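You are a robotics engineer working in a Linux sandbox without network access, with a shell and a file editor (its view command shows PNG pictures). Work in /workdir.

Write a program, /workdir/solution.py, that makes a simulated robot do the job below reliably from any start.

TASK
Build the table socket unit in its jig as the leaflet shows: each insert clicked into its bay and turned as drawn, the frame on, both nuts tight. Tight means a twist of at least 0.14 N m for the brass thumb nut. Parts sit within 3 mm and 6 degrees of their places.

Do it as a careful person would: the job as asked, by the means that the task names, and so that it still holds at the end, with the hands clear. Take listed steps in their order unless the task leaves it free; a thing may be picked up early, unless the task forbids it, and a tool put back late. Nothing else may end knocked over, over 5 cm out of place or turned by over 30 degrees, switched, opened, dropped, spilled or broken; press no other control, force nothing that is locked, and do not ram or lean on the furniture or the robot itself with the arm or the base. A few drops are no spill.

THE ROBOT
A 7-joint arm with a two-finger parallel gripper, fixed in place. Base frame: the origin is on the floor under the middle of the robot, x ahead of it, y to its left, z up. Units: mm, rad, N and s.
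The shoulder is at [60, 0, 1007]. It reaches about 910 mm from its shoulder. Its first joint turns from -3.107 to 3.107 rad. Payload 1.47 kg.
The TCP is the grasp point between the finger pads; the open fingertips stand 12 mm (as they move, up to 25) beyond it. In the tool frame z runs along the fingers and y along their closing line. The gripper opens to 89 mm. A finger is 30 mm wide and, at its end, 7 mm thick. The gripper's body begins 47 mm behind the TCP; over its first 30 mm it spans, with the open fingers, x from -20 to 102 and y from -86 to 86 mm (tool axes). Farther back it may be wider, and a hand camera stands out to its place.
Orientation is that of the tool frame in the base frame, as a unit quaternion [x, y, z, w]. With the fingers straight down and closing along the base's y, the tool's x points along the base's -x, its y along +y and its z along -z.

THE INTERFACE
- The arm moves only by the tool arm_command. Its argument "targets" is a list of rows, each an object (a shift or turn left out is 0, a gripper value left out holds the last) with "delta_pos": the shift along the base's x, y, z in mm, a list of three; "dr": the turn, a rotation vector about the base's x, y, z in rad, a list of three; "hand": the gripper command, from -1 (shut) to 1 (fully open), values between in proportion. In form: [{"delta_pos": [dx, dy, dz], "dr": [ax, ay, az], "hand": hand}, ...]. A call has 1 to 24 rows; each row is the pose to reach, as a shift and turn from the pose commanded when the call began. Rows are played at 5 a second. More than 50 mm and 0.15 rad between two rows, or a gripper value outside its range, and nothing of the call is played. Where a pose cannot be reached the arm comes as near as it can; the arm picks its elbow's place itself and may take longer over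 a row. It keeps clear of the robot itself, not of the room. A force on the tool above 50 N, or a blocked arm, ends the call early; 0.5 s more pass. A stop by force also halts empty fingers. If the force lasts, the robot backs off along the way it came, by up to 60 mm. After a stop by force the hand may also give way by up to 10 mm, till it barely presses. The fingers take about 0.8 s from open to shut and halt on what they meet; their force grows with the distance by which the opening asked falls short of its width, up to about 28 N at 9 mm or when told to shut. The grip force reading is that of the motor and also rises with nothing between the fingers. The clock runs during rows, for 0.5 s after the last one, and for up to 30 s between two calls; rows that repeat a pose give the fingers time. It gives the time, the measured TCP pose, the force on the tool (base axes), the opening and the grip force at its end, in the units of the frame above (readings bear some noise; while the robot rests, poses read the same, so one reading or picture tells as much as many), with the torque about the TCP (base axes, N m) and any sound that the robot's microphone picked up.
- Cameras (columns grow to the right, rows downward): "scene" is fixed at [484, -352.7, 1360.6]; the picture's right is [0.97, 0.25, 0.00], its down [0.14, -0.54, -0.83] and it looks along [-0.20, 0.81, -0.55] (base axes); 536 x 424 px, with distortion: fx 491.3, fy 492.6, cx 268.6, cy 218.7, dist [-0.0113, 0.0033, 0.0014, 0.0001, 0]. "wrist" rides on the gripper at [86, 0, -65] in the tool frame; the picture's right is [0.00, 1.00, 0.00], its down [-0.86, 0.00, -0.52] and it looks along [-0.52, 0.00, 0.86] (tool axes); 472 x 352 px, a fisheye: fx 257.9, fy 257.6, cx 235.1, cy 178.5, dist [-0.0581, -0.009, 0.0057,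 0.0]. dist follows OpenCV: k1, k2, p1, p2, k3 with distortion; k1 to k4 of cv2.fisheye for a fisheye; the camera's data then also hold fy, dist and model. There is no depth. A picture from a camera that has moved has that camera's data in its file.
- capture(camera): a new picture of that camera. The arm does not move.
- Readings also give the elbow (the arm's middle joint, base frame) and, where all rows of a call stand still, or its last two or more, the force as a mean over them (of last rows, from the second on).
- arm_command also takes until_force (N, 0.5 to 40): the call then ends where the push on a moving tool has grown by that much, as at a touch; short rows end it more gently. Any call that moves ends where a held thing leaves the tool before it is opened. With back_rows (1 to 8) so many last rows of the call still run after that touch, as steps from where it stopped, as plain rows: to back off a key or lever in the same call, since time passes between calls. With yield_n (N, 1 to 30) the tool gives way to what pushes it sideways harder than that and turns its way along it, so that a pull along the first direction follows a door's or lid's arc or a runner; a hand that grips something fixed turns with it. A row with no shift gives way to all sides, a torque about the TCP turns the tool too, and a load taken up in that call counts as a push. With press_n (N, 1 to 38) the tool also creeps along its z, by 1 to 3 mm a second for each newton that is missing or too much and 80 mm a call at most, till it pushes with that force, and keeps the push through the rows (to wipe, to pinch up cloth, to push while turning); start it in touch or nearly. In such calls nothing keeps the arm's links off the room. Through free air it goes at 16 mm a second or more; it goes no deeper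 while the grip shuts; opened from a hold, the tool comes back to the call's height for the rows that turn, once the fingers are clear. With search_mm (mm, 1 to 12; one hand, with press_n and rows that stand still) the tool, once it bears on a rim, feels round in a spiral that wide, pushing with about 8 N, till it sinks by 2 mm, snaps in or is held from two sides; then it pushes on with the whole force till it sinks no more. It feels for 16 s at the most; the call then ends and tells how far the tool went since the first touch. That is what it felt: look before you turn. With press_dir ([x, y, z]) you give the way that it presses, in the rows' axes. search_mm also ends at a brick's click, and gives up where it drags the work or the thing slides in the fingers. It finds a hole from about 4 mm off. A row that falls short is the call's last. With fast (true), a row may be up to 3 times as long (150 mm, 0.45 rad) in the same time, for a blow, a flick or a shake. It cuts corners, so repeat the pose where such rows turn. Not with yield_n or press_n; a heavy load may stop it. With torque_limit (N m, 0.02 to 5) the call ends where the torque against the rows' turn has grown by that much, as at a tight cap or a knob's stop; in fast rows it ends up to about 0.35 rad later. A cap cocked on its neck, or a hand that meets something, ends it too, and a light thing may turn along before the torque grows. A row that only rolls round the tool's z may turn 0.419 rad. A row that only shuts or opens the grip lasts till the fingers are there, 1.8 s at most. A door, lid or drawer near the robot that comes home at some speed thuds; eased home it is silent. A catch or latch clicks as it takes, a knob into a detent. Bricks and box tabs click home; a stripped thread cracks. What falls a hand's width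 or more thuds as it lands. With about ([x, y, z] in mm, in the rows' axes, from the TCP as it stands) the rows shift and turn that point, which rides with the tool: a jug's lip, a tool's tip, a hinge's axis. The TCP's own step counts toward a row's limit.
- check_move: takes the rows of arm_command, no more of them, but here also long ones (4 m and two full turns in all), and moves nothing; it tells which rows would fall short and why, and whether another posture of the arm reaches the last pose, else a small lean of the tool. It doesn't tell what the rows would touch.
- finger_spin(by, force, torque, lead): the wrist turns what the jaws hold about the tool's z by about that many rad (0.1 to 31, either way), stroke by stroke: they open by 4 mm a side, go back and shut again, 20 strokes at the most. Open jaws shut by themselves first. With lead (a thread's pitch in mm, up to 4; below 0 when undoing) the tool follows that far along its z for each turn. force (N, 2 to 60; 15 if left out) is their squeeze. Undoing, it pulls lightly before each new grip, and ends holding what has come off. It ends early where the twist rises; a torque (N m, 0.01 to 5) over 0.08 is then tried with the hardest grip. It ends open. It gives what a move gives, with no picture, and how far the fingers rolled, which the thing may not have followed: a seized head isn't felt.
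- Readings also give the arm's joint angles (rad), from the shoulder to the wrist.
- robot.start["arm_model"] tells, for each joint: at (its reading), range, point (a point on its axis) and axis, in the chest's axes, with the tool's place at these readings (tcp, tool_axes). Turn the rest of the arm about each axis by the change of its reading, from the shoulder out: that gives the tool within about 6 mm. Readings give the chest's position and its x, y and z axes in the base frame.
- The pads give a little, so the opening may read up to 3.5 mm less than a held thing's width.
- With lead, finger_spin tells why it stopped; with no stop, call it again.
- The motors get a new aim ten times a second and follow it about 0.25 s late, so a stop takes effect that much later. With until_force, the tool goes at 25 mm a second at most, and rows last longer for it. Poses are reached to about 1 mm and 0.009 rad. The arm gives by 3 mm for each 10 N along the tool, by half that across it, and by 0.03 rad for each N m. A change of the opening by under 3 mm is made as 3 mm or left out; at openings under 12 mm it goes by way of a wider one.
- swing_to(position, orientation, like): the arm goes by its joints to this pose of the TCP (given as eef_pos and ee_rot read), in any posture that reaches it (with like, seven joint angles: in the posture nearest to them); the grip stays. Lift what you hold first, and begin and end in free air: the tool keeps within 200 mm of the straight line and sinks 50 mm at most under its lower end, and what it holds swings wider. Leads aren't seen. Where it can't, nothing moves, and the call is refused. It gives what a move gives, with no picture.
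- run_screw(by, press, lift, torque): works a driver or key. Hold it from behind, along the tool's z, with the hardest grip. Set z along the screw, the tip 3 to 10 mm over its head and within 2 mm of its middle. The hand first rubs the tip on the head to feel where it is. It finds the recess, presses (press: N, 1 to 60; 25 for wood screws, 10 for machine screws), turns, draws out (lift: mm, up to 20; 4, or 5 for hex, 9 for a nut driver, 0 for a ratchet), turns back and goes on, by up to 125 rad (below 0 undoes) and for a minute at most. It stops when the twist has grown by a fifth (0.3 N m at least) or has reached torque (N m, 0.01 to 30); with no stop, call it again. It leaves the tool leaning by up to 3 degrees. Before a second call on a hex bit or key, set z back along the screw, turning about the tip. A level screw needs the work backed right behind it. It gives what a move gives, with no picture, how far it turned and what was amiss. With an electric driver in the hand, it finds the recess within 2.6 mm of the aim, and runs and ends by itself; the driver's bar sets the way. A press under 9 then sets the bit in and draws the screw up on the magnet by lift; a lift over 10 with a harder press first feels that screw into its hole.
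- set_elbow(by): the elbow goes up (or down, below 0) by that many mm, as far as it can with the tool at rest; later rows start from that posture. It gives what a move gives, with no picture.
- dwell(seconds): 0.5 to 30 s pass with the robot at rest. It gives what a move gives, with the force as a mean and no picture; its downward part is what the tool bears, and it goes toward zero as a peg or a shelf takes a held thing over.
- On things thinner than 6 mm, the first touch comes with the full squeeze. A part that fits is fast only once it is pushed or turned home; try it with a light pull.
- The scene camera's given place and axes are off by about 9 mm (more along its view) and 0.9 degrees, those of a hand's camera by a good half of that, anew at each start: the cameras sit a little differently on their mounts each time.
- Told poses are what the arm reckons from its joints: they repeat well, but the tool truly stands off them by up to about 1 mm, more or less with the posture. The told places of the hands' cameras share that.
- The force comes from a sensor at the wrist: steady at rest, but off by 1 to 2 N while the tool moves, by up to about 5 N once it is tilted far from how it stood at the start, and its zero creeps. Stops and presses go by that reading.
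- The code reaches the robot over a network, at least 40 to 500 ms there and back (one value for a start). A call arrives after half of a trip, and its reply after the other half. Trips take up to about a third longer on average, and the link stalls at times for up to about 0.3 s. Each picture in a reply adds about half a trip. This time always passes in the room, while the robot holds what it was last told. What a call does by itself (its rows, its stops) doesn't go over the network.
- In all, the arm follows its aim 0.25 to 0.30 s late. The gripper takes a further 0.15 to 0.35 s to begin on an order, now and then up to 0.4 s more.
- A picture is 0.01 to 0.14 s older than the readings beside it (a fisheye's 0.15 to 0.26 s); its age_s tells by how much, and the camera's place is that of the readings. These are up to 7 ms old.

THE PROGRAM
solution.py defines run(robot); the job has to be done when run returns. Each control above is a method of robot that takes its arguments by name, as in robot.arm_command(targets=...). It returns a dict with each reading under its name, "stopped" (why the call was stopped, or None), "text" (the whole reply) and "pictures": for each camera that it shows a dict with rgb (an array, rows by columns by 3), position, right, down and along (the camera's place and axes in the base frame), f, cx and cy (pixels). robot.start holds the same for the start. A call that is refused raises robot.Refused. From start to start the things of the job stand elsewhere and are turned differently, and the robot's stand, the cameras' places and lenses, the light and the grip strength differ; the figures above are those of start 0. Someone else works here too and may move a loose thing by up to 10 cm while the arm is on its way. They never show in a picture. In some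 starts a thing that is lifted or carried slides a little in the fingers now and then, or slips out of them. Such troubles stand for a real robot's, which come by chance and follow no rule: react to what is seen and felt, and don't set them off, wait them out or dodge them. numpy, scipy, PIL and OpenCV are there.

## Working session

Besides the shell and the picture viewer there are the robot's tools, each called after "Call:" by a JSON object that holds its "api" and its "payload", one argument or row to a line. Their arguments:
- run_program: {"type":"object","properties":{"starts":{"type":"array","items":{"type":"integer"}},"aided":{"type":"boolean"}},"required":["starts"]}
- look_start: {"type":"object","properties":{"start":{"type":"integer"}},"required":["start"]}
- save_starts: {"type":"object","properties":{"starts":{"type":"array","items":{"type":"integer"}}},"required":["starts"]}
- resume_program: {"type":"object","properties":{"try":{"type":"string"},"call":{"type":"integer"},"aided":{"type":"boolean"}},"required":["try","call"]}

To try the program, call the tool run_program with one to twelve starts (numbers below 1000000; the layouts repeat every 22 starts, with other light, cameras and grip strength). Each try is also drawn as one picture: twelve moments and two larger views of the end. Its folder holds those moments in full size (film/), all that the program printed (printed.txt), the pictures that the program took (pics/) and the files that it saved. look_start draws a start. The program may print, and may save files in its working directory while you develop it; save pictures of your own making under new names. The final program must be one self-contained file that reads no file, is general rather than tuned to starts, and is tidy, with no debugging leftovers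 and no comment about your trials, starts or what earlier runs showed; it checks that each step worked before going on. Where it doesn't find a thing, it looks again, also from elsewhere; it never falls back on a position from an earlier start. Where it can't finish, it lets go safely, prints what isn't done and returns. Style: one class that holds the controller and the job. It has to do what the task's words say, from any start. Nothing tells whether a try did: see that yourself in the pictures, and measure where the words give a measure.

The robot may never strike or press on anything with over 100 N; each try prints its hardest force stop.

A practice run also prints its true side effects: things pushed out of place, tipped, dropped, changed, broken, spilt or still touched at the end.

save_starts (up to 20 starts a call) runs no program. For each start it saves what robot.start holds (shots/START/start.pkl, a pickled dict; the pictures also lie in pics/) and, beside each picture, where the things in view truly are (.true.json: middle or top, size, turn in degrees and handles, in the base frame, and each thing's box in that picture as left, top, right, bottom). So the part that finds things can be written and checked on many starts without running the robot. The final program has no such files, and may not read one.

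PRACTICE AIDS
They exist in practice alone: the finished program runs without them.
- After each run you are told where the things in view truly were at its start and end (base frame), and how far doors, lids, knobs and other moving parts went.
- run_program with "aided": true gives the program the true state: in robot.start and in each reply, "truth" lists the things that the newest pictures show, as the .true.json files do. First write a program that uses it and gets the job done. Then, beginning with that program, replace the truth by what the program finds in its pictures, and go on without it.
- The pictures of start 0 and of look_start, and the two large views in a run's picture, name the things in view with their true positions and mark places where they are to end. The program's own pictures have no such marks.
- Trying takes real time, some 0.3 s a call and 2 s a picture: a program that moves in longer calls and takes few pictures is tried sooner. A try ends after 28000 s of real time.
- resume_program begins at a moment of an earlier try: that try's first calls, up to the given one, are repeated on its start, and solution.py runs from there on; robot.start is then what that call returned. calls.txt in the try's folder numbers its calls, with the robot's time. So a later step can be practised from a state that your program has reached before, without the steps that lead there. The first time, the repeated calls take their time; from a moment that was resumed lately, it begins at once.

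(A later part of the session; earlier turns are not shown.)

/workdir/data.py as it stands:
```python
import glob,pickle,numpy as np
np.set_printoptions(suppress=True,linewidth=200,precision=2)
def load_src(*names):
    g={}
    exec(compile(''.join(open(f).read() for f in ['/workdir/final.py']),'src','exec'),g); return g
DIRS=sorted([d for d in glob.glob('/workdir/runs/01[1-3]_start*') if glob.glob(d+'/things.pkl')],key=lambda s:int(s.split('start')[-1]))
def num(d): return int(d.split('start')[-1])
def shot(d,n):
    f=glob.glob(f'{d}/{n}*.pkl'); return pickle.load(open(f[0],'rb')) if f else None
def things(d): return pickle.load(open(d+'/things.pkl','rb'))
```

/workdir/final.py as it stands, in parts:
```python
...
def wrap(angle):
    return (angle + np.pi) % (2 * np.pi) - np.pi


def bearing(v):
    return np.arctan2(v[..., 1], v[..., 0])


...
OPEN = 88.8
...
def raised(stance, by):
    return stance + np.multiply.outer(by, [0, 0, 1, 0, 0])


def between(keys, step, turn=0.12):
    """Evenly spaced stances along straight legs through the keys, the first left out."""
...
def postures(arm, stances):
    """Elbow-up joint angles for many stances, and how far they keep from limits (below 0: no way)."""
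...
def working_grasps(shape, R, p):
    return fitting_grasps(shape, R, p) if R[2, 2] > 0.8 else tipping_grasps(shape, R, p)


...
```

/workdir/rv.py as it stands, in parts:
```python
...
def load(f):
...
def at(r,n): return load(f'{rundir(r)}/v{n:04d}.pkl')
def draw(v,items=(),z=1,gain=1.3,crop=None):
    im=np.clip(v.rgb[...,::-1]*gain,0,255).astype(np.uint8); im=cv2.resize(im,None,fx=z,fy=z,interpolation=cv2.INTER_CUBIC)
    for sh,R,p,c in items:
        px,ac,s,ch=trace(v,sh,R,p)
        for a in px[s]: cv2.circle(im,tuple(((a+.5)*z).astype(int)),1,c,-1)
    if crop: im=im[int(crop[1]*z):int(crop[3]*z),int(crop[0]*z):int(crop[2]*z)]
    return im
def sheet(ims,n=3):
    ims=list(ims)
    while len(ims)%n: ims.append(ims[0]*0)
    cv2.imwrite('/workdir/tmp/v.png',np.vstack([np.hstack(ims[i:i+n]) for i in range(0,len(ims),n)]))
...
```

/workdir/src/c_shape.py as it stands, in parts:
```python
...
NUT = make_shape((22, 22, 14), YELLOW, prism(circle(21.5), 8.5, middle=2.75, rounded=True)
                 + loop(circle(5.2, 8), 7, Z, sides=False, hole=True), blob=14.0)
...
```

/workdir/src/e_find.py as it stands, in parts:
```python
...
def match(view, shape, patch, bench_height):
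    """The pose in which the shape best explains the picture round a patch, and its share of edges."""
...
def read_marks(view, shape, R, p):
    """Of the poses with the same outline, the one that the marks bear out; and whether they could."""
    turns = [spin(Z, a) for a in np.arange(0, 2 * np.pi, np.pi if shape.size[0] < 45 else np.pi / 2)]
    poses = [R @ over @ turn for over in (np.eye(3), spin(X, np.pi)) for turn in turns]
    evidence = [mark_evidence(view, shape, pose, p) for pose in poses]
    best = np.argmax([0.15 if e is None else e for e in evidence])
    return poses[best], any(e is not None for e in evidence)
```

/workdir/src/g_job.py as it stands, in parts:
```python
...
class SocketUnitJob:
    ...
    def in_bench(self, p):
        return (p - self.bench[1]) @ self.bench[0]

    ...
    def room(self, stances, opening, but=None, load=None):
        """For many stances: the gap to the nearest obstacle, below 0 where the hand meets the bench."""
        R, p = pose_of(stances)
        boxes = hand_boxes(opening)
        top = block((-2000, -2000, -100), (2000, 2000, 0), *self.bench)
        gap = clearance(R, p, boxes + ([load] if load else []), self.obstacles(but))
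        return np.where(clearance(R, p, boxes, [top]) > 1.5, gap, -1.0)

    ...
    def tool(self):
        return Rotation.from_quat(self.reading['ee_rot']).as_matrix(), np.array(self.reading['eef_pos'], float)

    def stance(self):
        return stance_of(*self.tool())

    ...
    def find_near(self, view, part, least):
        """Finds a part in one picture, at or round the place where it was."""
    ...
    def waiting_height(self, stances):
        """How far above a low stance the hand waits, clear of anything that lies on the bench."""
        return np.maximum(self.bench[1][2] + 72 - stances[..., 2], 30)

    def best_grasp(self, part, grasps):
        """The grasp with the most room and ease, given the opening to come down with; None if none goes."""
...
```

```bash
cd /workdir && cat > lg.sh <<'E'
#!/bin/bash
# lg.sh RUN from to : compact log between call numbers
awk -v a=$2 -v b=$3 '{ if (match($0,/[\[<][0-9]+ ?/)) n=substr($0,RSTART+1,RLENGTH-1)+0; if (n>=a && n<=b) print }' /workdir/runs/$1/log.txt | grep -v "\] look" | sed -E 's/^ +//; s/ t[0-9]+\]/]/; s/ q\[.*//; s/(travel [^>]*> True) at\([^)]*\) F\[[^]]*\]/\1/; s/ +/ /g' | cut -c1-${W:-190}
E
chmod +x lg.sh; ./lg.sh 014_start6 170 190; echo; ./lg.sh 014_start1 345 370; echo; ./lg.sh 014_start2 505 565
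```

```text
[170] feel_down (311.0 -129.8 35.7|71.6 0.0) -> True at(311.2 -130.6 34.9|71.7 0.0) F[-0.5, 0.2, 0.0] w48.0
[171] feel_down (311.0 -129.8 29.7|71.6 0.0) -> True at(310.8 -128.7 29.9|71.7 0.1) F[-1.0, -0.5, 0.1] w48.0
[172] pick black shift(311.7 -129.8 29.8|71.9 0.0)o48.00527300687456 -> True at(310.7 -128.6 30.1|71.7 0.1) F[-1.0, -0.3, 0.3] w32.0
[172] free_stance 0.00 . -> (301.1 -140.1 30.2|-3.3 0.0) 
[173] travel (301.1 -140.1 84.0|-3.3 0.0) -> True w32.0
[175] feel_down (301.1 -140.1 35.2|-3.3 0.0) 3.00 -> True at(301.3 -140.0 35.2|-3.5 -0.2) F[-0.5, 0.1, -0.1] w32.0
<176 arm_command> [548.9, 178.9, 770.0] [-0.7, -0.3, 0.6] 32.0 ["stopped in row 6: the force on the tool changed by as much as was asked; the commanded pose now lies on the row's line, as fa
[176] feel_down (301.1 -140.1 27.7|-3.3 0.0) 2.50 1.50 -> False at(301.0 -139.8 30.0|-3.4 -0.2) F[-0.7, -0.3, 0.6] w32.0
[177] let_go 48.01 -> None 
[179] set_down 0.00 -> None at(301.0 -139.8 71.7|-3.4 -0.2) F[-0.7, -0.5, -0.2] w88.8
[181] travel (302.4 -149.1 104.1|-74.9 0.0) -> True w88.8
[182] find_near . black 0.55 -> True black [ 300.9 -140.4 10.9] z[ 0.05 1. -0. ] y[-1. 0.05 0. ] s0.95
[182] locate black -> None black [ 300.9 -140.4 10.9] z[-0.05 -1. 0. ] y[-1. 0.05 0. ] s0.95 read=True

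[345] seat_insert black -> True 
[346] travel (-6.6 107.9 104.3|90.1 0.0) -> True w88.9
[347] find_near . green 0.55 -> True green [-6.4 98.1 11. ] z[ 0.1 0.99 -0. ] y[-0.99 0.1 0. ] s0.74
[347] locate green -> None green [-6.4 98.1 11. ] z[-0.1 -0.99 0. ] y[ 0.99 -0.1 -0. ] s0.74 read=True
[348] travel (-6.4 98.1 72.0|-5.8 0.0) -> True w88.9
[351] feel_down (-6.8 99.2 35.8|-5.4 0.0) -> True at(-7.2 98.9 35.9|-5.5 -0.1) F[0.2, 0.3, -0.6] w38.0
[352] feel_down (-6.8 99.2 29.8|-5.4 0.0) -> True at(-6.4 99.7 29.7|-5.5 0.2) F[0.5, 0.3, -0.2] w38.0
[353] pick green shift(-6.4 98.1 29.8|-5.8 0.0)o38.00633106735903 -> True at(-6.5 99.7 29.9|-5.5 0.2) F[0.3, 0.3, -0.3] w31.9
[353] free_stance 0.00 . -> (160.2 -100.0 29.8|-5.5 0.0) 
[355] travel (160.2 -100.0 84.0|-5.5 0.0) -> True w31.9
[357] feel_down (160.2 -100.0 34.8|-5.5 0.0) 3.00 -> True at(159.8 -100.4 35.3|-5.5 0.2) F[0.0, 0.2, -0.7] w31.9
<358 arm_command> [511.2, 131.1, 775.3] [0.2, 0.4, -0.4] 31.9 ["stopped in row 3: the force on the tool changed by as much as was asked; the commanded pose now lies on the row's line, as far
[358] feel_down (160.2 -100.0 27.3|-5.5 0.0) 2.50 1.50 -> False at(159.8 -100.1 34.9|-5.4 -0.3) F[0.2, 0.4, -0.4] w31.9
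[359] let_go 48.01 -> None 
[361] set_down 0.00 -> None at(160.5 -100.5 77.1|-5.4 -0.3) F[0.0, 0.4, -0.4] w88.9
[362] travel (162.0 -109.5 104.5|-74.9 0.0) -> True w88.9
[363] find_near . green 0.55 -> True green [ 159.6 -100.3 11.2] z[-0.1 -1. 0. ] y[ 1. -0.1 -0.01] s0.85
[363] locate green -> None green [ 159.6 -100.3 11.2] z[-0.1 -1. 0. ] y[-1. 0.1 0.01] s0.85 read=True

<507 arm_command> [654.5, 251.7, 827.6] [-1.1, -0.2, -0.2] 21.6 ["stopped in row 8: the force on the tool changed by as much as was asked; the commanded pose now lies on the row's line, as f
[507] feel_down (-111.4 -0.2 84.6|120.1 -0.1) 5.00 1.50 -> False at(-111.1 -0.1 87.0|120.3 -0.3) F[-1.1, -0.2, -0.2] w21.6
[507] lower_into (-111.4 -0.2 84.6|120.1 -0.1) 8.50 -> 2.39 at(-111.1 -0.1 87.0|120.3 -0.3) F[-1.1, -0.2, -0.2] w21.6
[509] check_hold -> True share 0.39 pitch -7.9 slide [-6.64 -0. 5.12] load [ 0.23 0. 22.6 ]
[510] feel_down (-114.4 -0.2 101.1|120.1 -0.1) 4.00 -> True at(-114.3 -0.2 101.2|120.3 -0.1) F[-0.7, 0.2, -0.5] w21.6
[511] feel_down (-114.4 -0.2 95.1|120.1 -0.1) 4.00 -> True at(-114.8 -0.0 94.8|119.8 -0.1) F[-0.4, 0.5, -0.3] w21.6
[515] feel_down (-114.4 -0.2 84.6|120.1 -0.1) 5.00 1.50 -> True at(-114.7 0.1 88.3|120.3 0.1) F[-1.4, -0.3, 3.8] w21.6
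[515] lower_into (-114.4 -0.2 84.6|120.1 -0.1) 8.50 -> 3.69 at(-114.7 0.1 88.3|120.3 0.1) F[-1.4, -0.3, 3.8] w21.6
[518] check_hold -> True share 0.53 pitch -1.7 slide [-6.59 -0. 4.79] load [-6.36 0. 27.39]
[519] feel_down (-112.9 1.3 101.1|120.1 -0.1) 4.00 -> True at(-113.6 1.2 101.2|119.8 -0.0) F[-0.4, 0.1, -0.4] w21.6
[520] feel_down (-112.9 1.3 95.1|120.1 -0.1) 4.00 -> True at(-112.4 1.5 95.1|120.3 -0.0) F[-0.4, 0.5, -0.2] w21.6
[524] feel_down (-112.9 1.3 84.6|120.1 -0.1) 5.00 1.50 -> True at(-113.3 1.7 88.4|120.3 0.3) F[-0.3, 0.4, 3.7] w21.6
[524] lower_into (-112.9 1.3 84.6|120.1 -0.1) 8.50 -> 3.79 at(-113.3 1.7 88.4|120.3 0.3) F[-0.3, 0.4, 3.7] w21.6
[527] check_hold -> True share 0.38 pitch -6.0 slide [-0.27 -0. 0.28] load [-6.36 0. 27.39]
[528] feel_down (-112.9 -1.7 101.1|120.1 -0.1) 4.00 -> True at(-112.6 -1.4 101.1|119.8 -0.1) F[-0.5, 0.3, -0.5] w21.6
[529] feel_down (-112.9 -1.7 95.1|120.1 -0.1) 4.00 -> True at(-113.1 -1.8 95.3|120.3 0.1) F[-0.4, 0.2, -0.5] w21.6
[533] feel_down (-112.9 -1.7 84.6|120.1 -0.1) 5.00 1.50 -> True at(-111.7 -1.6 85.4|120.2 0.1) F[0.9, -0.8, 0.3] w21.6
[533] lower_into (-112.9 -1.7 84.6|120.1 -0.1) 8.50 -> 0.79 at(-111.7 -1.6 85.4|120.2 0.1) F[0.9, -0.8, 0.3] w21.6
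<534 finger_spin> [655.4, 252.6, 825.4] [-0.5, 0.7, -0.4] 32.8 ['fingers rolled: 18.85', 'strokes: 7']
<535 finger_spin> [655.2, 253.2, 824.1] [-0.2, 0.5, -0.3] 33.6 ['fingers rolled: 15.708', 'strokes: 6']
<536 finger_spin> [654.2, 252.3, 824.0] [-0.1, 0.3, -0.3] 32.3 ['fingers rolled: 6.737', 'strokes: 5', 'stopped: the twist at the wrist rose to the torque asked for']
[538] screw_nut left -> True at(-112.1 -0.2 123.2|145.1 0.0) F[-0.2, 0.4, -0.3] w88.3
[539] travel (70.2 79.2 100.3|150.0 0.0) -> True w88.3
[540] find_near . right 0.55 -> True right [77.9 74.7 7. ] z[ 0. -0. 1.] y[-0.52 -0.85 0. ] s0.82
[540] locate right -> None right [77.9 74.7 7. ] z[ 0. -0. 1.] y[-0.52 -0.85 0. ] s0.82 read=True
[541] travel (77.9 74.7 72.0|90.0 0.0) -> True w88.3
[544] feel_down (78.3 75.8 35.1|90.0 0.0) -> True at(77.9 75.9 35.2|90.1 0.0) F[-0.5, 0.5, 0.2] w37.7
[545] feel_down (78.3 75.8 29.1|90.0 0.0) -> True at(78.4 76.4 29.1|90.1 0.0) F[-0.2, 0.5, -0.1] w37.7
[546] pick right fit(77.9 74.7 29.2|90.0 0.0)o38.0 -> True at(78.4 76.3 28.9|90.1 0.2) F[-0.3, 0.6, -0.4] w21.6
[549] travel (113.0 0.6 128.0|91.3 -0.0) -> True w21.6
[550] check_hold -> True share 0.56 pitch -3.6 slide [-8.59 -0. 7.22] load [-9.22 -0. 29.17]
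[551] feel_down (112.8 7.4 108.2|91.3 3.6) 4.00 -> True at(111.9 7.2 108.2|91.2 3.4) F[-0.6, 0.4, -0.9] w21.6
[552] feel_down (112.8 7.4 102.2|91.3 3.6) 4.00 -> True at(112.8 7.5 102.3|91.2 4.0) F[-0.4, 0.4, -0.5] w21.6
[556] feel_down (112.8 7.4 91.7|91.3 3.6) 5.00 1.50 -> True at(113.0 8.0 91.7|91.3 3.3) F[-0.4, 0.2, -0.4] w21.6
[556] lower_into (112.8 7.4 91.7|91.3 3.6) 8.50 -> -0.00 at(113.0 8.0 91.7|91.3 3.3) F[-0.4, 0.2, -0.4] w21.6
<557 finger_spin> [663.4, 27.5, 829.5] [-0.5, 0.2, 0.1] 0.0 ['fingers rolled: 3.142', 'strokes: 2', 'stopped: the grip shut on nothing']
<558 finger_spin> [663.4, 27.5, 829.5] [-0.6, 0.2, 0.0] 0.0 ['fingers rolled: 0.0', 'strokes: 0', 'stopped: the jaws are shut, and hold nothing']
<559 finger_spin> [663.4, 27.5, 829.5] [-0.6, 0.3, -0.1] 0.0 ['fingers rolled: 0.0', 'strokes: 0', 'stopped: the jaws are shut, and hold nothing']
<560 finger_spin> [663.4, 27.5, 829.5] [-0.7, 0.2, -0.1] 0.0 ['fingers rolled: 0.0', 'strokes: 0', 'stopped: the jaws are shut, and hold nothing']
<561 finger_spin> [663.4, 27.5, 829.5] [-0.5, 0.2, -0.1] 0.0 ['fingers rolled: 0.0', 'strokes: 0', 'stopped: the jaws are shut, and hold nothing']
<562 finger_spin> [663.4, 27.5, 829.5] [-0.7, 0.2, -0.1] 0.0 ['fingers rolled: 0.0', 'strokes: 0', 'stopped: the jaws are shut, and hold nothing']
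```

View /workdir/runs/014_start0/film.png

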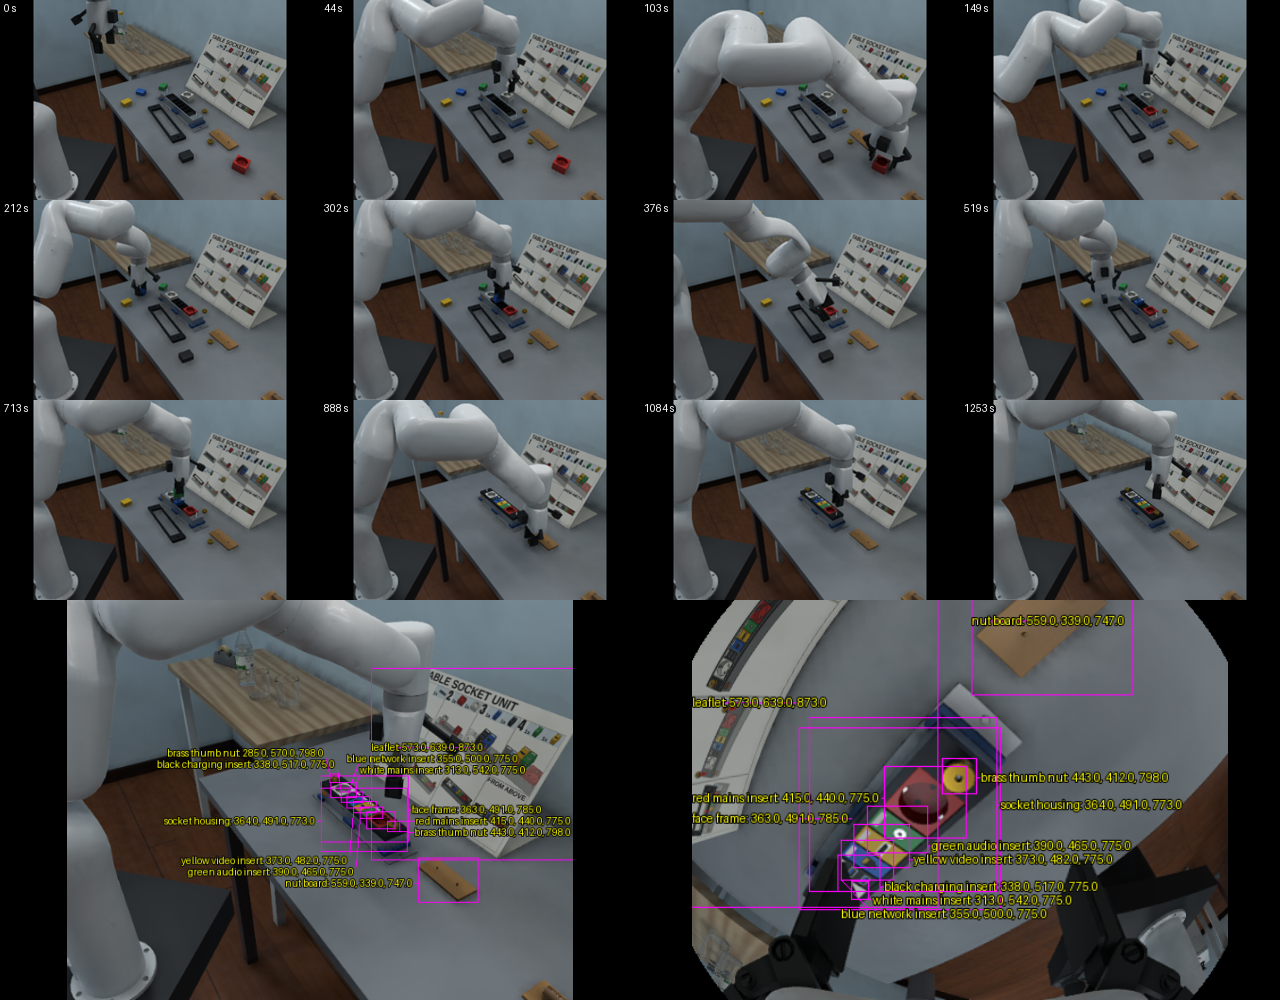

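```bash
cd /workdir && grep -h "check_hold" runs/014_start[02]/log.txt | sed -E 's/^ +//' | cut -c1-120 | awk 'NR<=26'; python - <<'E'
from rv import *
ims=[]
for r,n in (('014_start2',550),('014_start2',509),('014_start2',518)):
    job,v,tr=at(r,n); R,p=job.tool(); L=job.held.load
    ims.append(draw(v,[(NUT,R@L.R,p+R@L.p,(255,0,255))],z=3,crop=(160,170,310,320)))
sheet(ims)
E
```

```text
[39 t110] check_hold -> True share 0.72 pitch -0.8 slide [-0.99 -0.    0.63] load [-0.02  0.   29.69]
[71 t168] check_hold -> True share 0.77 pitch -0.3 slide [-1.89 -0.   -0.04] load [-1.99  0.   30.01]
[137 t299] check_hold -> True share 0.46 pitch 2.8 slide [-3.09  0.   -0.  ] load [-0.52 -0.   32.28]
[145 t310] check_hold -> True share 0.55 pitch 2.2 slide [-1.63  0.   -2.  ] load [-2.15  0.   30.28]
[153 t320] check_hold -> True share 0.37 pitch -0.1 slide [-0.49  0.    1.18] load [-2.15  0.   30.28]
[161 t330] check_hold -> True share 0.42 pitch -0.0 slide [-0.68  0.    0.85] load [-2.15  0.   30.28]
[169 t339] check_hold -> True share 0.52 pitch -0.2 slide [-0.99  0.    1.56] load [-3.14  0.   31.84]
[215 t425] check_hold -> True share 0.50 pitch 2.5 slide [-2.25  0.    1.25] load [-2.18  0.   32.74]
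[223 t435] check_hold -> False share 0.56 pitch 12.1 slide [7.71 0.   3.2 ] load [ 5.52  0.   35.94]
[242 t466] check_hold -> False share 0.57 pitch -18.2 slide [-1.17  0.    2.03] load [-1.43  0.   34.57]
[261 t499] check_hold -> False share 0.60 pitch -15.3 slide [0.13 0.   2.46] load [-0.19  0.   34.7 ]
[278 t530] check_hold -> False share 0.63 pitch -20.6 slide [1.83 0.   1.08] load [ 1.74  0.   33.92]
[295 t562] check_hold -> False share 0.52 pitch -16.0 slide [5.87 0.   8.74] load [ 5.6  0.  41.4]
[313 t595] check_hold -> True share 0.43 pitch -14.8 slide [-0.9   0.    3.03] load [ 0.39 -0.   32.8 ]
[376 t714] check_hold -> True share 0.51 pitch 2.8 slide [-2.26  0.   -0.72] load [-1.84  0.   31.25]
[382 t723] check_hold -> True share 0.51 pitch -0.4 slide [ 0.47  0.   -1.12] load [-1.84  0.   31.25]
[428 t804] check_hold -> True share 0.59 pitch -0.0 slide [-0.74  0.    0.43] load [ 0.19  0.   32.35]
[458 t859] check_hold -> True share 0.81 pitch 0.1 slide [-2.17 -0.    0.25] load [-18.86  -0.    18.12]
[480 t898] check_hold -> True share 0.76 pitch 4.9 slide [-1.17  0.    0.6 ] load [-1.73  0.   23.71]
[501 t1084] check_hold -> True share 0.54 pitch 1.0 slide [-0.25  0.   -0.37] load [-0.58 -0.   23.41]
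[48 t124] check_hold -> True share 0.78 pitch 0.2 slide [-0.17 -0.    0.67] load [ 0.39 -0.   29.15]
[86 t196] check_hold -> True share 0.77 pitch -0.6 slide [ 0.63 -0.    0.13] load [ 0.69  0.   30.02]
[94 t208] check_hold -> True share 0.69 pitch -0.6 slide [ 0.87 -0.    0.08] load [ 0.69  0.   30.02]
[161 t343] check_hold -> False share 0.68 pitch -19.2 slide [ 0.84 -0.   -0.26] load [ 0.44 -0.   32.19]
[177 t373] check_hold -> True share 0.61 pitch 3.8 slide [-0.43 -0.    0.36] load [ 0.08  0.   32.72]
[246 t511] check_hold -> False share 0.71 pitch -13.6 slide [-1.81 -0.    3.26] load [-1.98 -0.   36.07]
```

View /workdir/tmp/v.png

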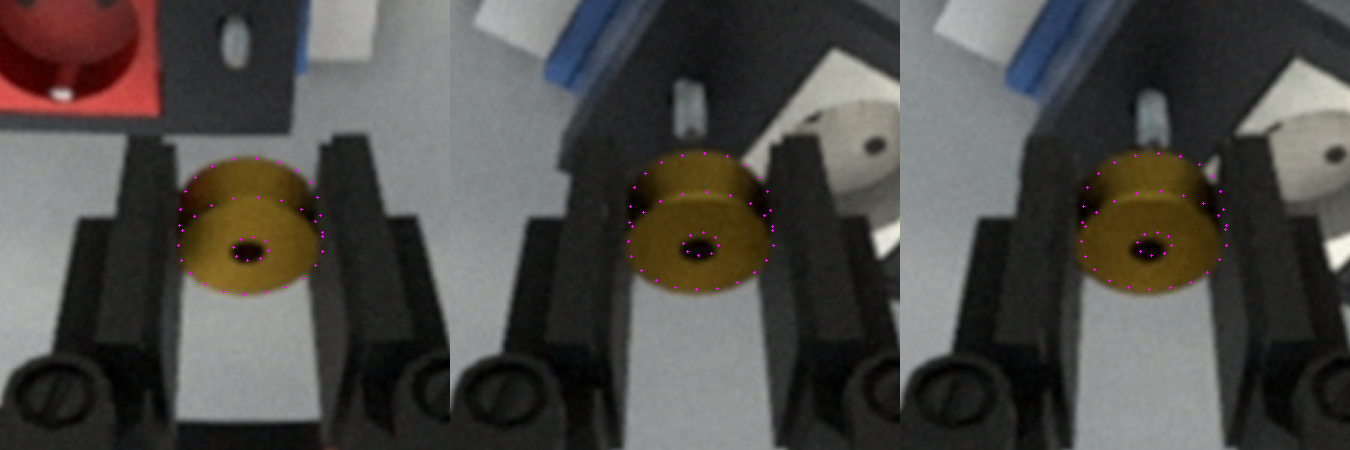

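```bash
cd /workdir && python - <<'E'
from rv import *
ims=[]
for r,n in (('014_start0',137),('014_start0',169),('014_start0',215),('014_start0',223),('014_start0',242),('014_start0',278),('014_start2',161),('014_start2',246)):
    job,v,tr=at(r,n); R,p=job.tool(); L=job.held.load
    ims.append(draw(v,[(L.shape,R@L.R,p+R@L.p,(255,0,255))],z=2.5,gain=1.8,crop=(165,130,305,330)))
    t=[t for t in tr if t['name']==job.held.part.name]
    if t: print(n,(np.array(t[0]['centre'])-p)@R,L.p,t[0]['tilt'])
sheet(ims,4)
E
./lg.sh 014_start0 137 176 | grep -v "arm_command"
```

```text
137 [-1.83  0.18 32.01] [-0.52 -0.   32.28] 0
169 [-1.51  0.02 32.  ] [-2.15  0.   30.28] 1
215 [ 0.82  0.51 31.1 ] [ 0.07  0.   31.5 ] 1
223 [ 0.43  0.09 31.61] [-2.18  0.   32.74] 3
242 [ 0.59  0.16 31.89] [-0.26  0.   32.55] 1
278 [ 0.7   0.09 32.8 ] [-0.09 -0.   32.84] 0
161 [-1.56  0.1  31.9 ] [-0.4  -0.   32.46] 0
246 [-1.17  0.57 33.11] [-0.18 -0.   32.81] 1
[137] check_hold -> True share 0.46 pitch 2.8 slide [-3.09 0. -0. ] load [-0.52 -0. 32.28]
[138] feel_down (-12.3 0.5 97.3|90.0 -0.0) 4.00 -> True at(-12.4 1.1 97.8|90.0 -0.1) F[0.1, 0.1, -0.2] w22.2
[139] feel_down (-12.3 0.5 91.3|90.0 -0.0) 4.00 -> True at(-12.3 0.2 90.5|90.0 -0.1) F[0.0, 0.2, -0.6] w22.2
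[143] feel_down (-12.3 0.5 77.7|90.0 -0.0) 5.00 1.50 -> False at(-13.0 1.7 79.4|90.1 0.2) F[0.9, 0.9, -0.8] w22.2
[143] lower_into (-12.3 0.5 77.7|90.0 -0.0) 11.59 -> 1.72 at(-13.0 1.7 79.4|90.1 0.2) F[0.9, 0.9, -0.8] w22.2
[145] check_hold -> True share 0.55 pitch 2.2 slide [-1.63 0. -2. ] load [-2.15 0. 30.28]
[146] feel_down (-12.3 0.5 97.3|90.0 -0.0) 4.00 -> True at(-12.1 0.9 97.1|90.1 -0.1) F[0.0, 0.1, -0.3] w22.2
[147] feel_down (-12.3 0.5 91.3|90.0 -0.0) 4.00 -> True at(-12.2 0.3 91.8|90.1 -0.1) F[-0.2, 0.2, -0.4] w22.2
[151] feel_down (-12.3 0.5 77.7|90.0 -0.0) 5.00 1.50 -> False at(-12.4 1.7 79.9|90.1 0.2) F[0.8, 1.5, -1.4] w22.2
[151] lower_into (-12.3 0.5 77.7|90.0 -0.0) 11.59 -> 2.22 at(-12.4 1.7 79.9|90.1 0.2) F[0.8, 1.5, -1.4] w22.2
[153] check_hold -> True share 0.37 pitch -0.1 slide [-0.49 0. 1.18] load [-2.15 0. 30.28]
[154] feel_down (-10.8 0.5 97.3|90.0 -0.0) 4.00 -> True at(-10.8 0.7 97.1|90.2 0.3) F[0.1, 0.3, -0.5] w22.2
[155] feel_down (-10.8 0.5 91.3|90.0 -0.0) 4.00 -> True at(-10.8 1.2 91.1|89.7 -0.1) F[0.0, 0.2, -0.2] w22.2
[159] feel_down (-10.8 0.5 77.7|90.0 -0.0) 5.00 1.50 -> False at(-10.5 1.3 83.2|90.2 -0.0) F[0.5, 0.2, 0.8] w22.2
[159] lower_into (-10.8 0.5 77.7|90.0 -0.0) 11.59 -> 5.52 at(-10.5 1.3 83.2|90.2 -0.0) F[0.5, 0.2, 0.8] w22.2
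[161] check_hold -> True share 0.42 pitch -0.0 slide [-0.68 0. 0.85] load [-2.15 0. 30.28]
[162] feel_down (-13.8 0.5 97.3|90.0 -0.0) 4.00 -> True at(-13.3 0.2 97.0|89.7 0.5) F[0.1, 0.3, -0.5] w22.2
[163] feel_down (-13.8 0.5 91.3|90.0 -0.0) 4.00 -> True at(-14.3 0.9 91.8|90.1 -0.2) F[0.1, 0.1, -0.4] w22.2
[167] feel_down (-13.8 0.5 77.7|90.0 -0.0) 5.00 1.50 -> False at(-14.0 1.7 80.4|90.1 0.2) F[1.6, 0.8, -0.2] w22.2
[167] lower_into (-13.8 0.5 77.7|90.0 -0.0) 11.59 -> 2.72 at(-14.0 1.7 80.4|90.1 0.2) F[1.6, 0.8, -0.2] w22.2
[169] check_hold -> True share 0.52 pitch -0.2 slide [-0.99 0. 1.56] load [-3.14 0. 31.84]
[170] feel_down (-12.3 2.0 97.3|90.0 -0.0) 4.00 -> True at(-12.7 2.9 97.1|90.1 -0.1) F[-0.1, 0.4, -0.4] w22.2
[171] feel_down (-12.3 2.0 91.3|90.0 -0.0) 4.00 -> True at(-12.4 1.7 91.6|89.6 0.1) F[-0.1, 0.2, -0.3] w22.2
[175] feel_down (-12.3 2.0 77.7|90.0 -0.0) 5.00 1.50 -> True at(-12.4 2.2 79.0|89.8 0.0) F[-1.7, 1.7, 1.5] w22.2
[175] lower_into (-12.3 2.0 77.7|90.0 -0.0) 11.59 -> 1.32 at(-12.4 2.2 79.0|89.8 0.0) F[-1.7, 1.7, 1.5] w22.2
[176] let_go 30.02 -> None 
```

View /workdir/tmp/v.png

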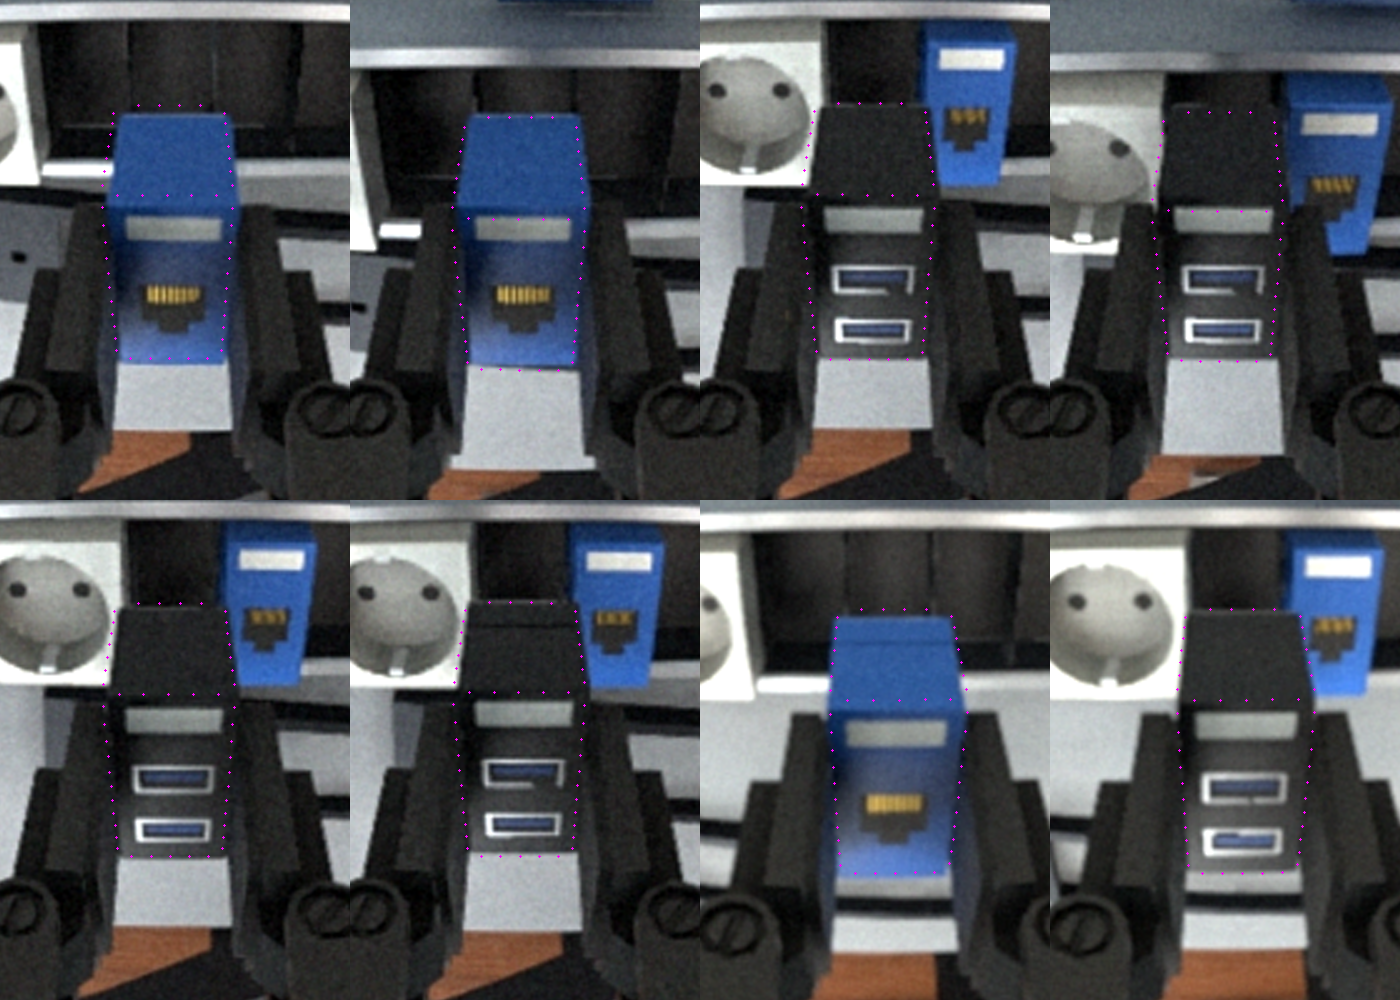

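```bash
cd /workdir && cat > inhand.py <<'E'
from rv import *
import sys
for r in sys.argv[1:]:
  for d in sorted(glob.glob('runs/'+r)):
    out=[]
    for f in sorted(glob.glob(d+'/v*.pkl')):
        s=pickle.load(open(f,'rb')); st=s['state']
        if not st['held_'] or not s['truth']: continue
        name,LR,Lp,w=st['held_']; rd=st['reading']; R=Rotation.from_quat(rd['ee_rot']).as_matrix(); p=np.array(rd['eef_pos'])
        T=[t for t in s['truth'] if t['name'].split()[1]==name.split()[1] and (name.split()[1]!='mains' or t['name']==name)]
        if not T: out.append(f'{f[-8:-4]} {name[:3]} unseen'); continue
        t=min(T,key=lambda t:np.linalg.norm(np.array(t['centre'])-p)); e=(np.array(t['centre'])-p)@R-Lp
        tilt=np.degrees(np.arccos(abs((R@LR)[2,2]))); 
        flag=np.linalg.norm(e)>2.5 or abs(min(t['tilt'],180-t['tilt'])-tilt)>2.5
        if flag: out.append(f"{f[-8:-4]} {name[:3]} {e.round(1)} tilt {t['tilt']}/{tilt:.0f}")
    print(d,out)
E
python inhand.py '01[34]*'
python - <<'E'
from rv import *
for r,n,name in (('014_start6',182,'black'),('014_start1',363,'green')):
    job,v,tr=at(r,n); part=job.by[name]; job.find_near(v,part,0.55); part.R,_=read_marks(v,part.shape,part.R,part.p)
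    g=job.best_grasp(part,working_grasps(part.shape,part.R,part.p)); goal=raised(g.stance,job.waiting_height(g.stance))
    ends=[job.stance(),goal.copy()]
    for end in ends:
        o=bearing(end[:3]-job.arm.points[0]); end[3]=o+wrap(end[3]-o); print(job.in_bench(end[:3]),np.degrees([end[3]-o,end[4]]))
    path=between([raised(e,740+128-e[2]) for e in ends],25.0)
    j,e=postures(job.arm,path); print(np.column_stack([j,e,job.room(path,OPEN)])[::3])
E
```

```text
[ 302.35 -149.22  104.09] [-139.42   -0.02]
[ 300.13 -156.61   72.  ] [22.88 55.  ]
[[ 0.35  0.27  0.    1.99 -0.04  0.91  2.35  0.7  12.  ]
 [ 0.39  0.3   0.    1.95 -0.17  0.97  2.13  0.87 12.  ]
 [ 0.44  0.28  0.    1.98 -0.33  0.95  1.94  0.85 12.  ]
 [ 0.47  0.23  0.    2.09 -0.52  0.83  1.79  0.73 12.  ]
 [ 0.46  0.16  0.    2.24 -0.78  0.65  1.69  0.55 12.  ]
 [ 0.39  0.1   0.    2.37 -1.15  0.4   1.69  0.3  12.  ]
 [ 0.26  0.1   0.    2.37 -1.88  0.14  2.03  0.04 12.  ]
 [ 0.27  0.19  0.    2.68 -0.18 -0.58  0.06 -0.68 12.  ]
 [ 0.27  0.08  0.    2.45  2.19  0.47 -2.53  0.37 12.  ]]
[ 162.11 -108.99  104.76] [-135.42    0.17]
[ 158.1 -116.4   72. ] [24.04 55.  ]
[[ 0.28  0.13  0.    2.19 -0.04  0.86  2.29  0.76 12.  ]
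 [ 0.33  0.15  0.    2.16 -0.18  0.91  2.09  0.81 12.  ]
 [ 0.38  0.13  0.    2.2  -0.35  0.88  1.92  0.78 12.  ]
 [ 0.41  0.08  0.    2.3  -0.56  0.78  1.79  0.68 12.  ]
 [ 0.39  0.    0.    2.43 -0.82  0.6   1.71  0.5  12.  ]
 [ 0.3  -0.05  0.    2.54 -1.23  0.36  1.73  0.26 12.  ]
 [ 0.18 -0.04  0.    2.51 -2.06  0.12  2.18  0.02 12.  ]
 [ 0.16  0.09  0.    2.85 -0.25 -0.64  0.07 -0.74 12.  ]
 [ 0.17 -0.07  0.    2.62  2.16  0.51 -2.54  0.41 12.  ]]Traceback (most recent call last):
  File "/workdir/inhand.py", line 10, in <module>
    T=[t for t in s['truth'] if t['name'].split()[1]==name.split()[1] and (name.split()[1]!='mains' or t['name']==name)]
                                ~~~~~~~~~~~~~~~~~^^^
IndexError: list index out of range
```

```bash
cd /workdir && sed -i "s/t\['name'\].split()\[1\]==name.split()\[1\]/(t['name']+' x').split()[1]==name.split()[1]/" inhand.py && python inhand.py '01[34]*'; grep -h -E "find_near|search" runs/014_start[012]/log.txt | grep -v "0.55 -> True" | cut -c1-150; ./lg.sh 014_start0 476 513 | cut -c1-170
```

```text
runs/013_start6 []
runs/014_start0 ['0223 bla [ 2.6  0.1 -1.1] tilt 3/0', '0226 bla [-5.1  0.3 -4.6] tilt 15/0', '0244 bla [ 1.3  0.  -2.3] tilt 17/0', '0263 bla [ 0.7  0.2 -2.7] tilt 15/0', '0280 bla [-0.6  0.3 -1.6] tilt 20/0', '0297 bla [-5.1  0.3 -8.6] tilt 17/0', '0382 gre [ 1.9  0.2 -0.1] tilt 3/0', '0413 yel [ 1.5  0.3 -2.1] tilt 0/0']
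runs/014_start1 ['0234 bla [ 2.8 -0.8 -3.9] tilt 14/0', '0257 bla [ 2.1  0.5 -1.8] tilt 1/0', '0260 bla [-5.1  0.  -8.8] tilt 15/1', '0283 bla [ 3.4  0.1 -1.7] tilt 1/0', '0286 bla [-4.7  0.3 -7.5] tilt 14/0', '0303 bla [ 2.1  0.3 -3.3] tilt 13/0', '0356 gre [0.6 0.6 5.3] tilt 90/90']
runs/014_start2 ['0163 blu [-1.7 -0.3  0.2] tilt 19/0', '0249 bla [ 1.5  0.4 -3.4] tilt 13/0', '0266 bla [ 0.3  0.6 -2. ] tilt 15/0', '0283 bla [-0.3 -0.1 -1.9] tilt 17/0', '0350 gre [-3.3  0.7  0.1] tilt 21/0', '0470 lef [ 6.7 -0.3 -6.5] tilt 2/0', '0501 lef [ 1.6 -0.1 -2.2] tilt 0/0', '0509 lef [ 1.6 -0.3 -2.5] tilt 0/0', '0518 lef [ 1. -0. -3.] tilt 0/1', '0527 lef [ 7.2  0.4 -7. ] tilt 1/2']
runs/014_start6 []
 [286 t668] find_near . green 0.65 -> False green [-6.6 98.2 11. ] z[ 0.09  1.   -0.  ] y[-1.    0.09  0.  ] s0.93
 [310 t721] find_near . black 0.55 -> False black [-220.    19.9   15.9] z[ 0. -0.  1.] y[-0.  1.  0.] s0.96
 [317 t736] search black -> None black [-220.9   18.9   16. ] z[0. 0. 1.] y[-0.01 -1.    0.  ] s0.86 read=True
 [239 t498] find_near . nut 0.65 -> False nut [246.3  31.4   3.9] z[0. 0. 1.] y[ 0. -1.  0.] s0.92
 [356 t721] find_near . green 0.55 -> False green [ 160.2 -100.1   16.1] z[-0. -0.  1.] y[0.96 0.27 0.  ] s0.93
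 [363 t734] search green -> None green [ 154.5 -102.6   16. ] z[ 0. -0.  1.] y[-0.97 -0.24 -0.  ] s0.71 read=True
[476] pick left fit(232.1 -23.8 29.2|75.1 0.0)o38.0 -> True at(233.4 -22.7 30.1|75.2 -0.3) F[0.2, 0.5, -0.2] w21.4
[479] travel (-113.2 0.5 128.0|114.0 0.0) -> True w21.4
[480] check_hold -> True share 0.76 pitch 4.9 slide [-1.17 0. 0.6 ] load [-1.73 0. 23.71]
[481] feel_down (-114.5 3.4 102.0|114.0 -4.9) 4.00 -> True at(-113.9 3.0 102.0|114.1 -5.0) F[0.2, 0.7, -0.3] w21.4
[482] feel_down (-114.5 3.4 96.0|114.0 -4.9) 4.00 -> True at(-115.0 3.5 96.1|114.1 -5.0) F[0.3, 0.5, -0.3] w21.4
[486] feel_down (-114.5 3.4 85.5|114.0 -4.9) 5.00 1.50 -> True at(-113.9 2.8 85.7|114.1 -5.1) F[0.0, -1.2, 0.1] w21.4
[486] lower_into (-114.5 3.4 85.5|114.0 -4.9) 8.50 -> 0.22 at(-113.9 2.8 85.7|114.1 -5.1) F[0.0, -1.2, 0.1] w21.4
<487 finger_spin> [285.3, 572.2, 823.9] [-0.1, 0.5, -0.2] 32.4 ['fingers rolled: 18.5', 'strokes: 7']
<488 finger_spin> [285.6, 571.4, 821.5] [0.4, 0.4, -0.2] 32.4 ['fingers rolled: 15.882', 'strokes: 6']
<489 finger_spin> [285.2, 572.9, 820.4] [0.3, 0.3, 0.0] 32.8 ['fingers rolled: 3.613', 'strokes: 4', 'stopped: the twist at the wrist rose to the torque asked for']
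[491] screw_nut left -> True at(-114.1 2.1 120.2|144.6 -3.8) F[0.2, 0.3, -0.1] w88.9
[492] travel (60.1 91.5 100.3|150.1 0.0) -> True w88.9
[493] find_near . right 0.55 -> True right [67.8 85.6 7. ] z[ 0. -0. 1.] y[-0.99 -0.14 0. ] s0.91
[493] locate right -> None right [67.8 85.6 7. ] z[ 0. -0. 1.] y[-0.99 -0.14 0. ] s0.91 read=True
[494] travel (67.8 85.6 72.0|60.1 0.0) -> True w88.9
[497] feel_down (68.2 86.0 35.2|60.1 0.0) -> True at(68.2 85.6 34.6|59.9 0.1) F[0.4, 0.3, 0.0] w37.4
[498] feel_down (68.2 86.0 29.2|60.1 0.0) -> True at(68.6 86.5 30.0|60.4 0.1) F[0.5, 0.5, 0.0] w37.8
[499] pick right fit(67.8 85.6 29.2|60.1 0.0)o38.0 -> True at(68.7 86.6 30.4|60.4 -0.4) F[0.5, 0.3, 0.7] w21.8
[500] travel (113.1 0.6 128.0|81.9 -0.0) -> True w21.8
[501] check_hold -> True share 0.54 pitch 1.0 slide [-0.25 0. -0.37] load [-0.58 -0. 23.41]
[502] feel_down (113.1 0.6 101.9|81.9 -0.0) 4.00 -> True at(113.4 0.9 101.8|81.7 0.1) F[0.3, 0.3, -0.3] w21.8
[503] feel_down (113.1 0.6 95.9|81.9 -0.0) 4.00 -> True at(112.9 -0.1 95.7|82.2 0.1) F[0.5, 0.3, -0.3] w21.8
<507 arm_command> [443.8, 412.2, 825.9] [0.2, 0.9, -0.1] 21.8 ["stopped in row 8: the force on the tool changed by as much as was asked; the commanded pose now lies on th
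[507] feel_down (113.1 0.6 85.4|81.9 -0.0) 5.00 1.50 -> False at(111.7 1.3 85.9|82.3 0.2) F[0.2, 0.9, -0.1] w21.8
[507] lower_into (113.1 0.6 85.4|81.9 -0.0) 8.50 -> 0.49 at(111.7 1.3 85.9|82.3 0.2) F[0.2, 0.9, -0.1] w21.8
<508 finger_spin> [443.0, 412.6, 823.4] [0.5, 0.7, -0.2] 32.8 ['fingers rolled: 18.85', 'strokes: 7']
<509 finger_spin> [442.7, 411.8, 821.0] [0.5, 0.7, -0.4] 32.8 ['fingers rolled: 18.85', 'strokes: 7']
<510 finger_spin> [442.7, 412.0, 821.1] [0.5, 0.6, -0.5] 33.5 ['fingers rolled: 0.419', 'strokes: 2', 'stopped: the twist at the wrist rose to the torque asked for']
[512] screw_nut right -> True at(111.0 -0.3 121.0|42.8 0.0) F[0.4, 0.8, -0.1] w88.9
```

```bash
cd /workdir && ./lg.sh 014_start0 450 470 | cut -c1-170; grep -h -E "lower_into" runs/014_start[126]/log.txt | sed -E 's/^ +//; s/ t[0-9]+//' | cut -c1-125 | head -40; python - <<'E'
from rv import *
ims=[]
for r,n in (('014_start0',458),):
    job,v,tr=at(r,n); R,p=job.tool(); L=job.held.load
    ims.append(draw(v,[(L.shape,R@L.R,p+R@L.p,(255,0,255))],z=2,gain=1.8))
sheet(ims,1)
E
```

```text
[450] travel (54.0 -105.6 72.0|-6.5 0.0) -> True w88.9
[453] feel_down (53.5 -105.0 30.2|-6.5 0.0) -> True at(53.6 -104.4 30.5|-6.7 0.1) F[0.2, 0.4, -0.2] w67.9
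[454] feel_down (53.5 -105.0 24.2|-6.5 0.0) -> True at(53.1 -105.7 24.0|-6.2 0.0) F[0.3, 0.5, 0.0] w67.9
[455] pick face fit(54.0 -105.6 23.8|-6.5 0.0)o68.01841759350324 -> True at(53.1 -105.9 24.1|-6.2 0.0) F[0.0, 0.3, 0.8] w58.1
[457] travel (-16.7 0.0 128.0|-180.0 0.1) -> True w58.1
[458] check_hold -> True share 0.81 pitch 0.1 slide [-2.17 -0. 0.25] load [-18.86 -0. 18.12]
[459] feel_down (-18.9 0.0 95.6|-180.0 -0.1) 4.00 -> True at(-18.9 0.2 95.4|179.9 0.0) F[0.2, -0.1, -1.2] w58.1
[460] feel_down (-18.9 0.0 89.6|-180.0 -0.1) 4.00 -> True at(-19.1 0.2 89.9|179.9 -0.4) F[0.1, 0.3, -1.1] w58.1
<464 arm_command> [350.1, 503.6, 803.9] [1.0, 0.4, -0.7] 58.1 ["stopped in row 19: the force on the tool changed by as much as was asked; the commanded pose now lies on t
[464] feel_down (-18.9 0.0 62.6|-180.0 -0.1) 5.00 1.50 -> False at(-19.2 -0.5 63.9|-179.8 -0.3) F[1.0, 0.4, -0.7] w58.1
[464] lower_into (-18.9 0.0 62.6|-180.0 -0.1) 25.00 -> 1.30 at(-19.2 -0.5 63.9|-179.8 -0.3) F[1.0, 0.4, -0.7] w58.1
[465] let_go 70.02 -> None 
[467] seat_frame face -> True 
[468] travel (222.4 -22.9 100.3|-179.9 0.0) -> True w88.9
[469] find_near . left 0.55 -> True left [232.1 -23.8 7. ] z[ 0. -0. 1.] y[ 0.36 -0.93 -0. ] s0.91
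[469] locate left -> None left [232.1 -23.8 7. ] z[ 0. -0. 1.] y[ 0.36 -0.93 -0. ] s0.91 read=True
[45] lower_into (73.3 0.0 69.7|0.0 0.9) 19.50 -> -0.07 at(72.9 0.3 69.7|-0.1 0.6) F[1.0, 2.4, -0.7] w44.8
[74] lower_into (-73.1 0.0 66.9|-180.0 0.0) 19.50 -> 17.01 at(-73.0 -0.8 84.0|179.7 0.0) F[0.3, 0.1, 0.8] w45.2
[82] lower_into (-73.1 0.0 66.9|-180.0 0.0) 19.50 -> 13.61 at(-72.1 -0.6 80.6|-179.8 -0.1) F[2.2, -1.2, 0.0] w45.2
[90] lower_into (-71.6 0.0 66.9|-180.0 0.0) 19.50 -> 0.31 at(-71.4 0.0 67.3|179.9 0.3) F[0.2, 0.3, -0.1] w45.2
[194] lower_into (-12.3 -0.0 77.7|90.0 -0.1) 11.41 -> 0.27 at(-12.1 0.2 78.0|90.0 -0.0) F[0.5, 0.1, -0.4] w22.4
[255] lower_into (-36.9 0.8 77.7|90.0 1.4) 13.87 -> 9.37 at(-36.8 0.6 87.1|89.9 1.7) F[0.3, 0.1, -0.5] w22.4
[281] lower_into (-36.9 2.2 77.7|90.0 1.1) 14.54 -> 9.67 at(-36.7 2.0 87.4|89.8 1.0) F[0.2, 0.1, -0.7] w22.4
[333] lower_into (-36.9 -0.3 77.7|90.0 -0.0) 11.49 -> 0.07 at(-36.8 -0.6 77.8|89.9 0.3) F[0.2, 0.1, -0.6] w22.4
[54] lower_into (73.4 0.0 66.7|-180.0 0.0) 19.50 -> 0.23 at(73.9 0.6 66.9|-180.0 -0.2) F[-0.2, 0.2, -0.4] w45.2
[92] lower_into (-72.3 0.0 67.5|-180.0 0.0) 19.50 -> 4.06 at(-71.9 0.2 71.6|-180.0 -0.1) F[0.5, -1.4, -0.9] w45.2
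[100] lower_into (-72.3 0.0 67.5|-180.0 0.0) 19.50 -> -0.04 at(-71.7 0.2 67.5|179.6 0.0) F[0.1, -0.3, -0.5] w45.2
[183] lower_into (-12.3 2.1 77.7|90.0 -3.9) 11.96 -> 1.00 at(-12.1 2.7 78.7|90.1 -3.7) F[2.8, 0.5, 0.8] w22.4
[304] lower_into (-36.9 -0.7 77.7|90.0 0.2) 12.53 -> -0.40 at(-36.7 -0.6 77.3|90.1 0.2) F[-0.6, 0.2, -0.4] w22.4
[379] lower_into (36.9 0.1 77.7|90.0 -0.0) 11.86 -> -0.20 at(36.9 0.3 77.5|90.1 -0.2) F[0.4, 0.0, -0.6] w22.4
[428] lower_into (12.3 1.5 77.7|90.0 -0.3) 13.04 -> 0.00 at(12.3 1.4 77.7|89.7 -0.1) F[0.1, -0.1, -0.8] w22.4
[455] lower_into (-17.3 -0.0 62.1|-180.0 0.0) 25.00 -> 0.28 at(-17.1 0.2 62.4|-179.8 -0.1) F[-0.1, 0.3, -0.4] w58.0
[491] lower_into (-112.9 -0.2 84.6|120.1 -0.1) 8.50 -> 3.89 at(-113.1 0.1 88.5|119.8 -0.1) F[-0.2, 0.3, 0.4] w21.6
[499] lower_into (-112.9 -0.2 84.6|120.1 -0.1) 8.50 -> 3.79 at(-113.0 0.9 88.4|119.8 -0.1) F[-0.4, 0.3, 0.1] w21.6
[507] lower_into (-111.4 -0.2 84.6|120.1 -0.1) 8.50 -> 2.39 at(-111.1 -0.1 87.0|120.3 -0.3) F[-1.1, -0.2, -0.2] w21.6
[515] lower_into (-114.4 -0.2 84.6|120.1 -0.1) 8.50 -> 3.69 at(-114.7 0.1 88.3|120.3 0.1) F[-1.4, -0.3, 3.8] w21.6
[524] lower_into (-112.9 1.3 84.6|120.1 -0.1) 8.50 -> 3.79 at(-113.3 1.7 88.4|120.3 0.3) F[-0.3, 0.4, 3.7] w21.6
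[533] lower_into (-112.9 -1.7 84.6|120.1 -0.1) 8.50 -> 0.79 at(-111.7 -1.6 85.4|120.2 0.1) F[0.9, -0.8, 0.3] w21.6
[556] lower_into (112.8 7.4 91.7|91.3 3.6) 8.50 -> -0.00 at(113.0 8.0 91.7|91.3 3.3) F[-0.4, 0.2, -0.4] w21.6
[61] lower_into (70.7 0.0 68.3|-180.0 0.7) 19.50 -> -0.13 at(70.8 -0.4 68.2|-179.8 0.8) F[-0.1, 0.3, 0.1] w44.8
[89] lower_into (-73.3 -0.0 67.6|-180.0 -0.1) 19.50 -> -0.50 at(-72.8 0.1 67.1|-179.7 0.3) F[-0.6, -0.2, -0.2] w44.8
[152] lower_into (-12.3 -0.4 77.7|90.0 -0.2) 11.73 -> 0.70 at(-13.0 -0.4 78.4|90.1 -0.1) F[-2.3, 2.0, 1.8] w22.4
```

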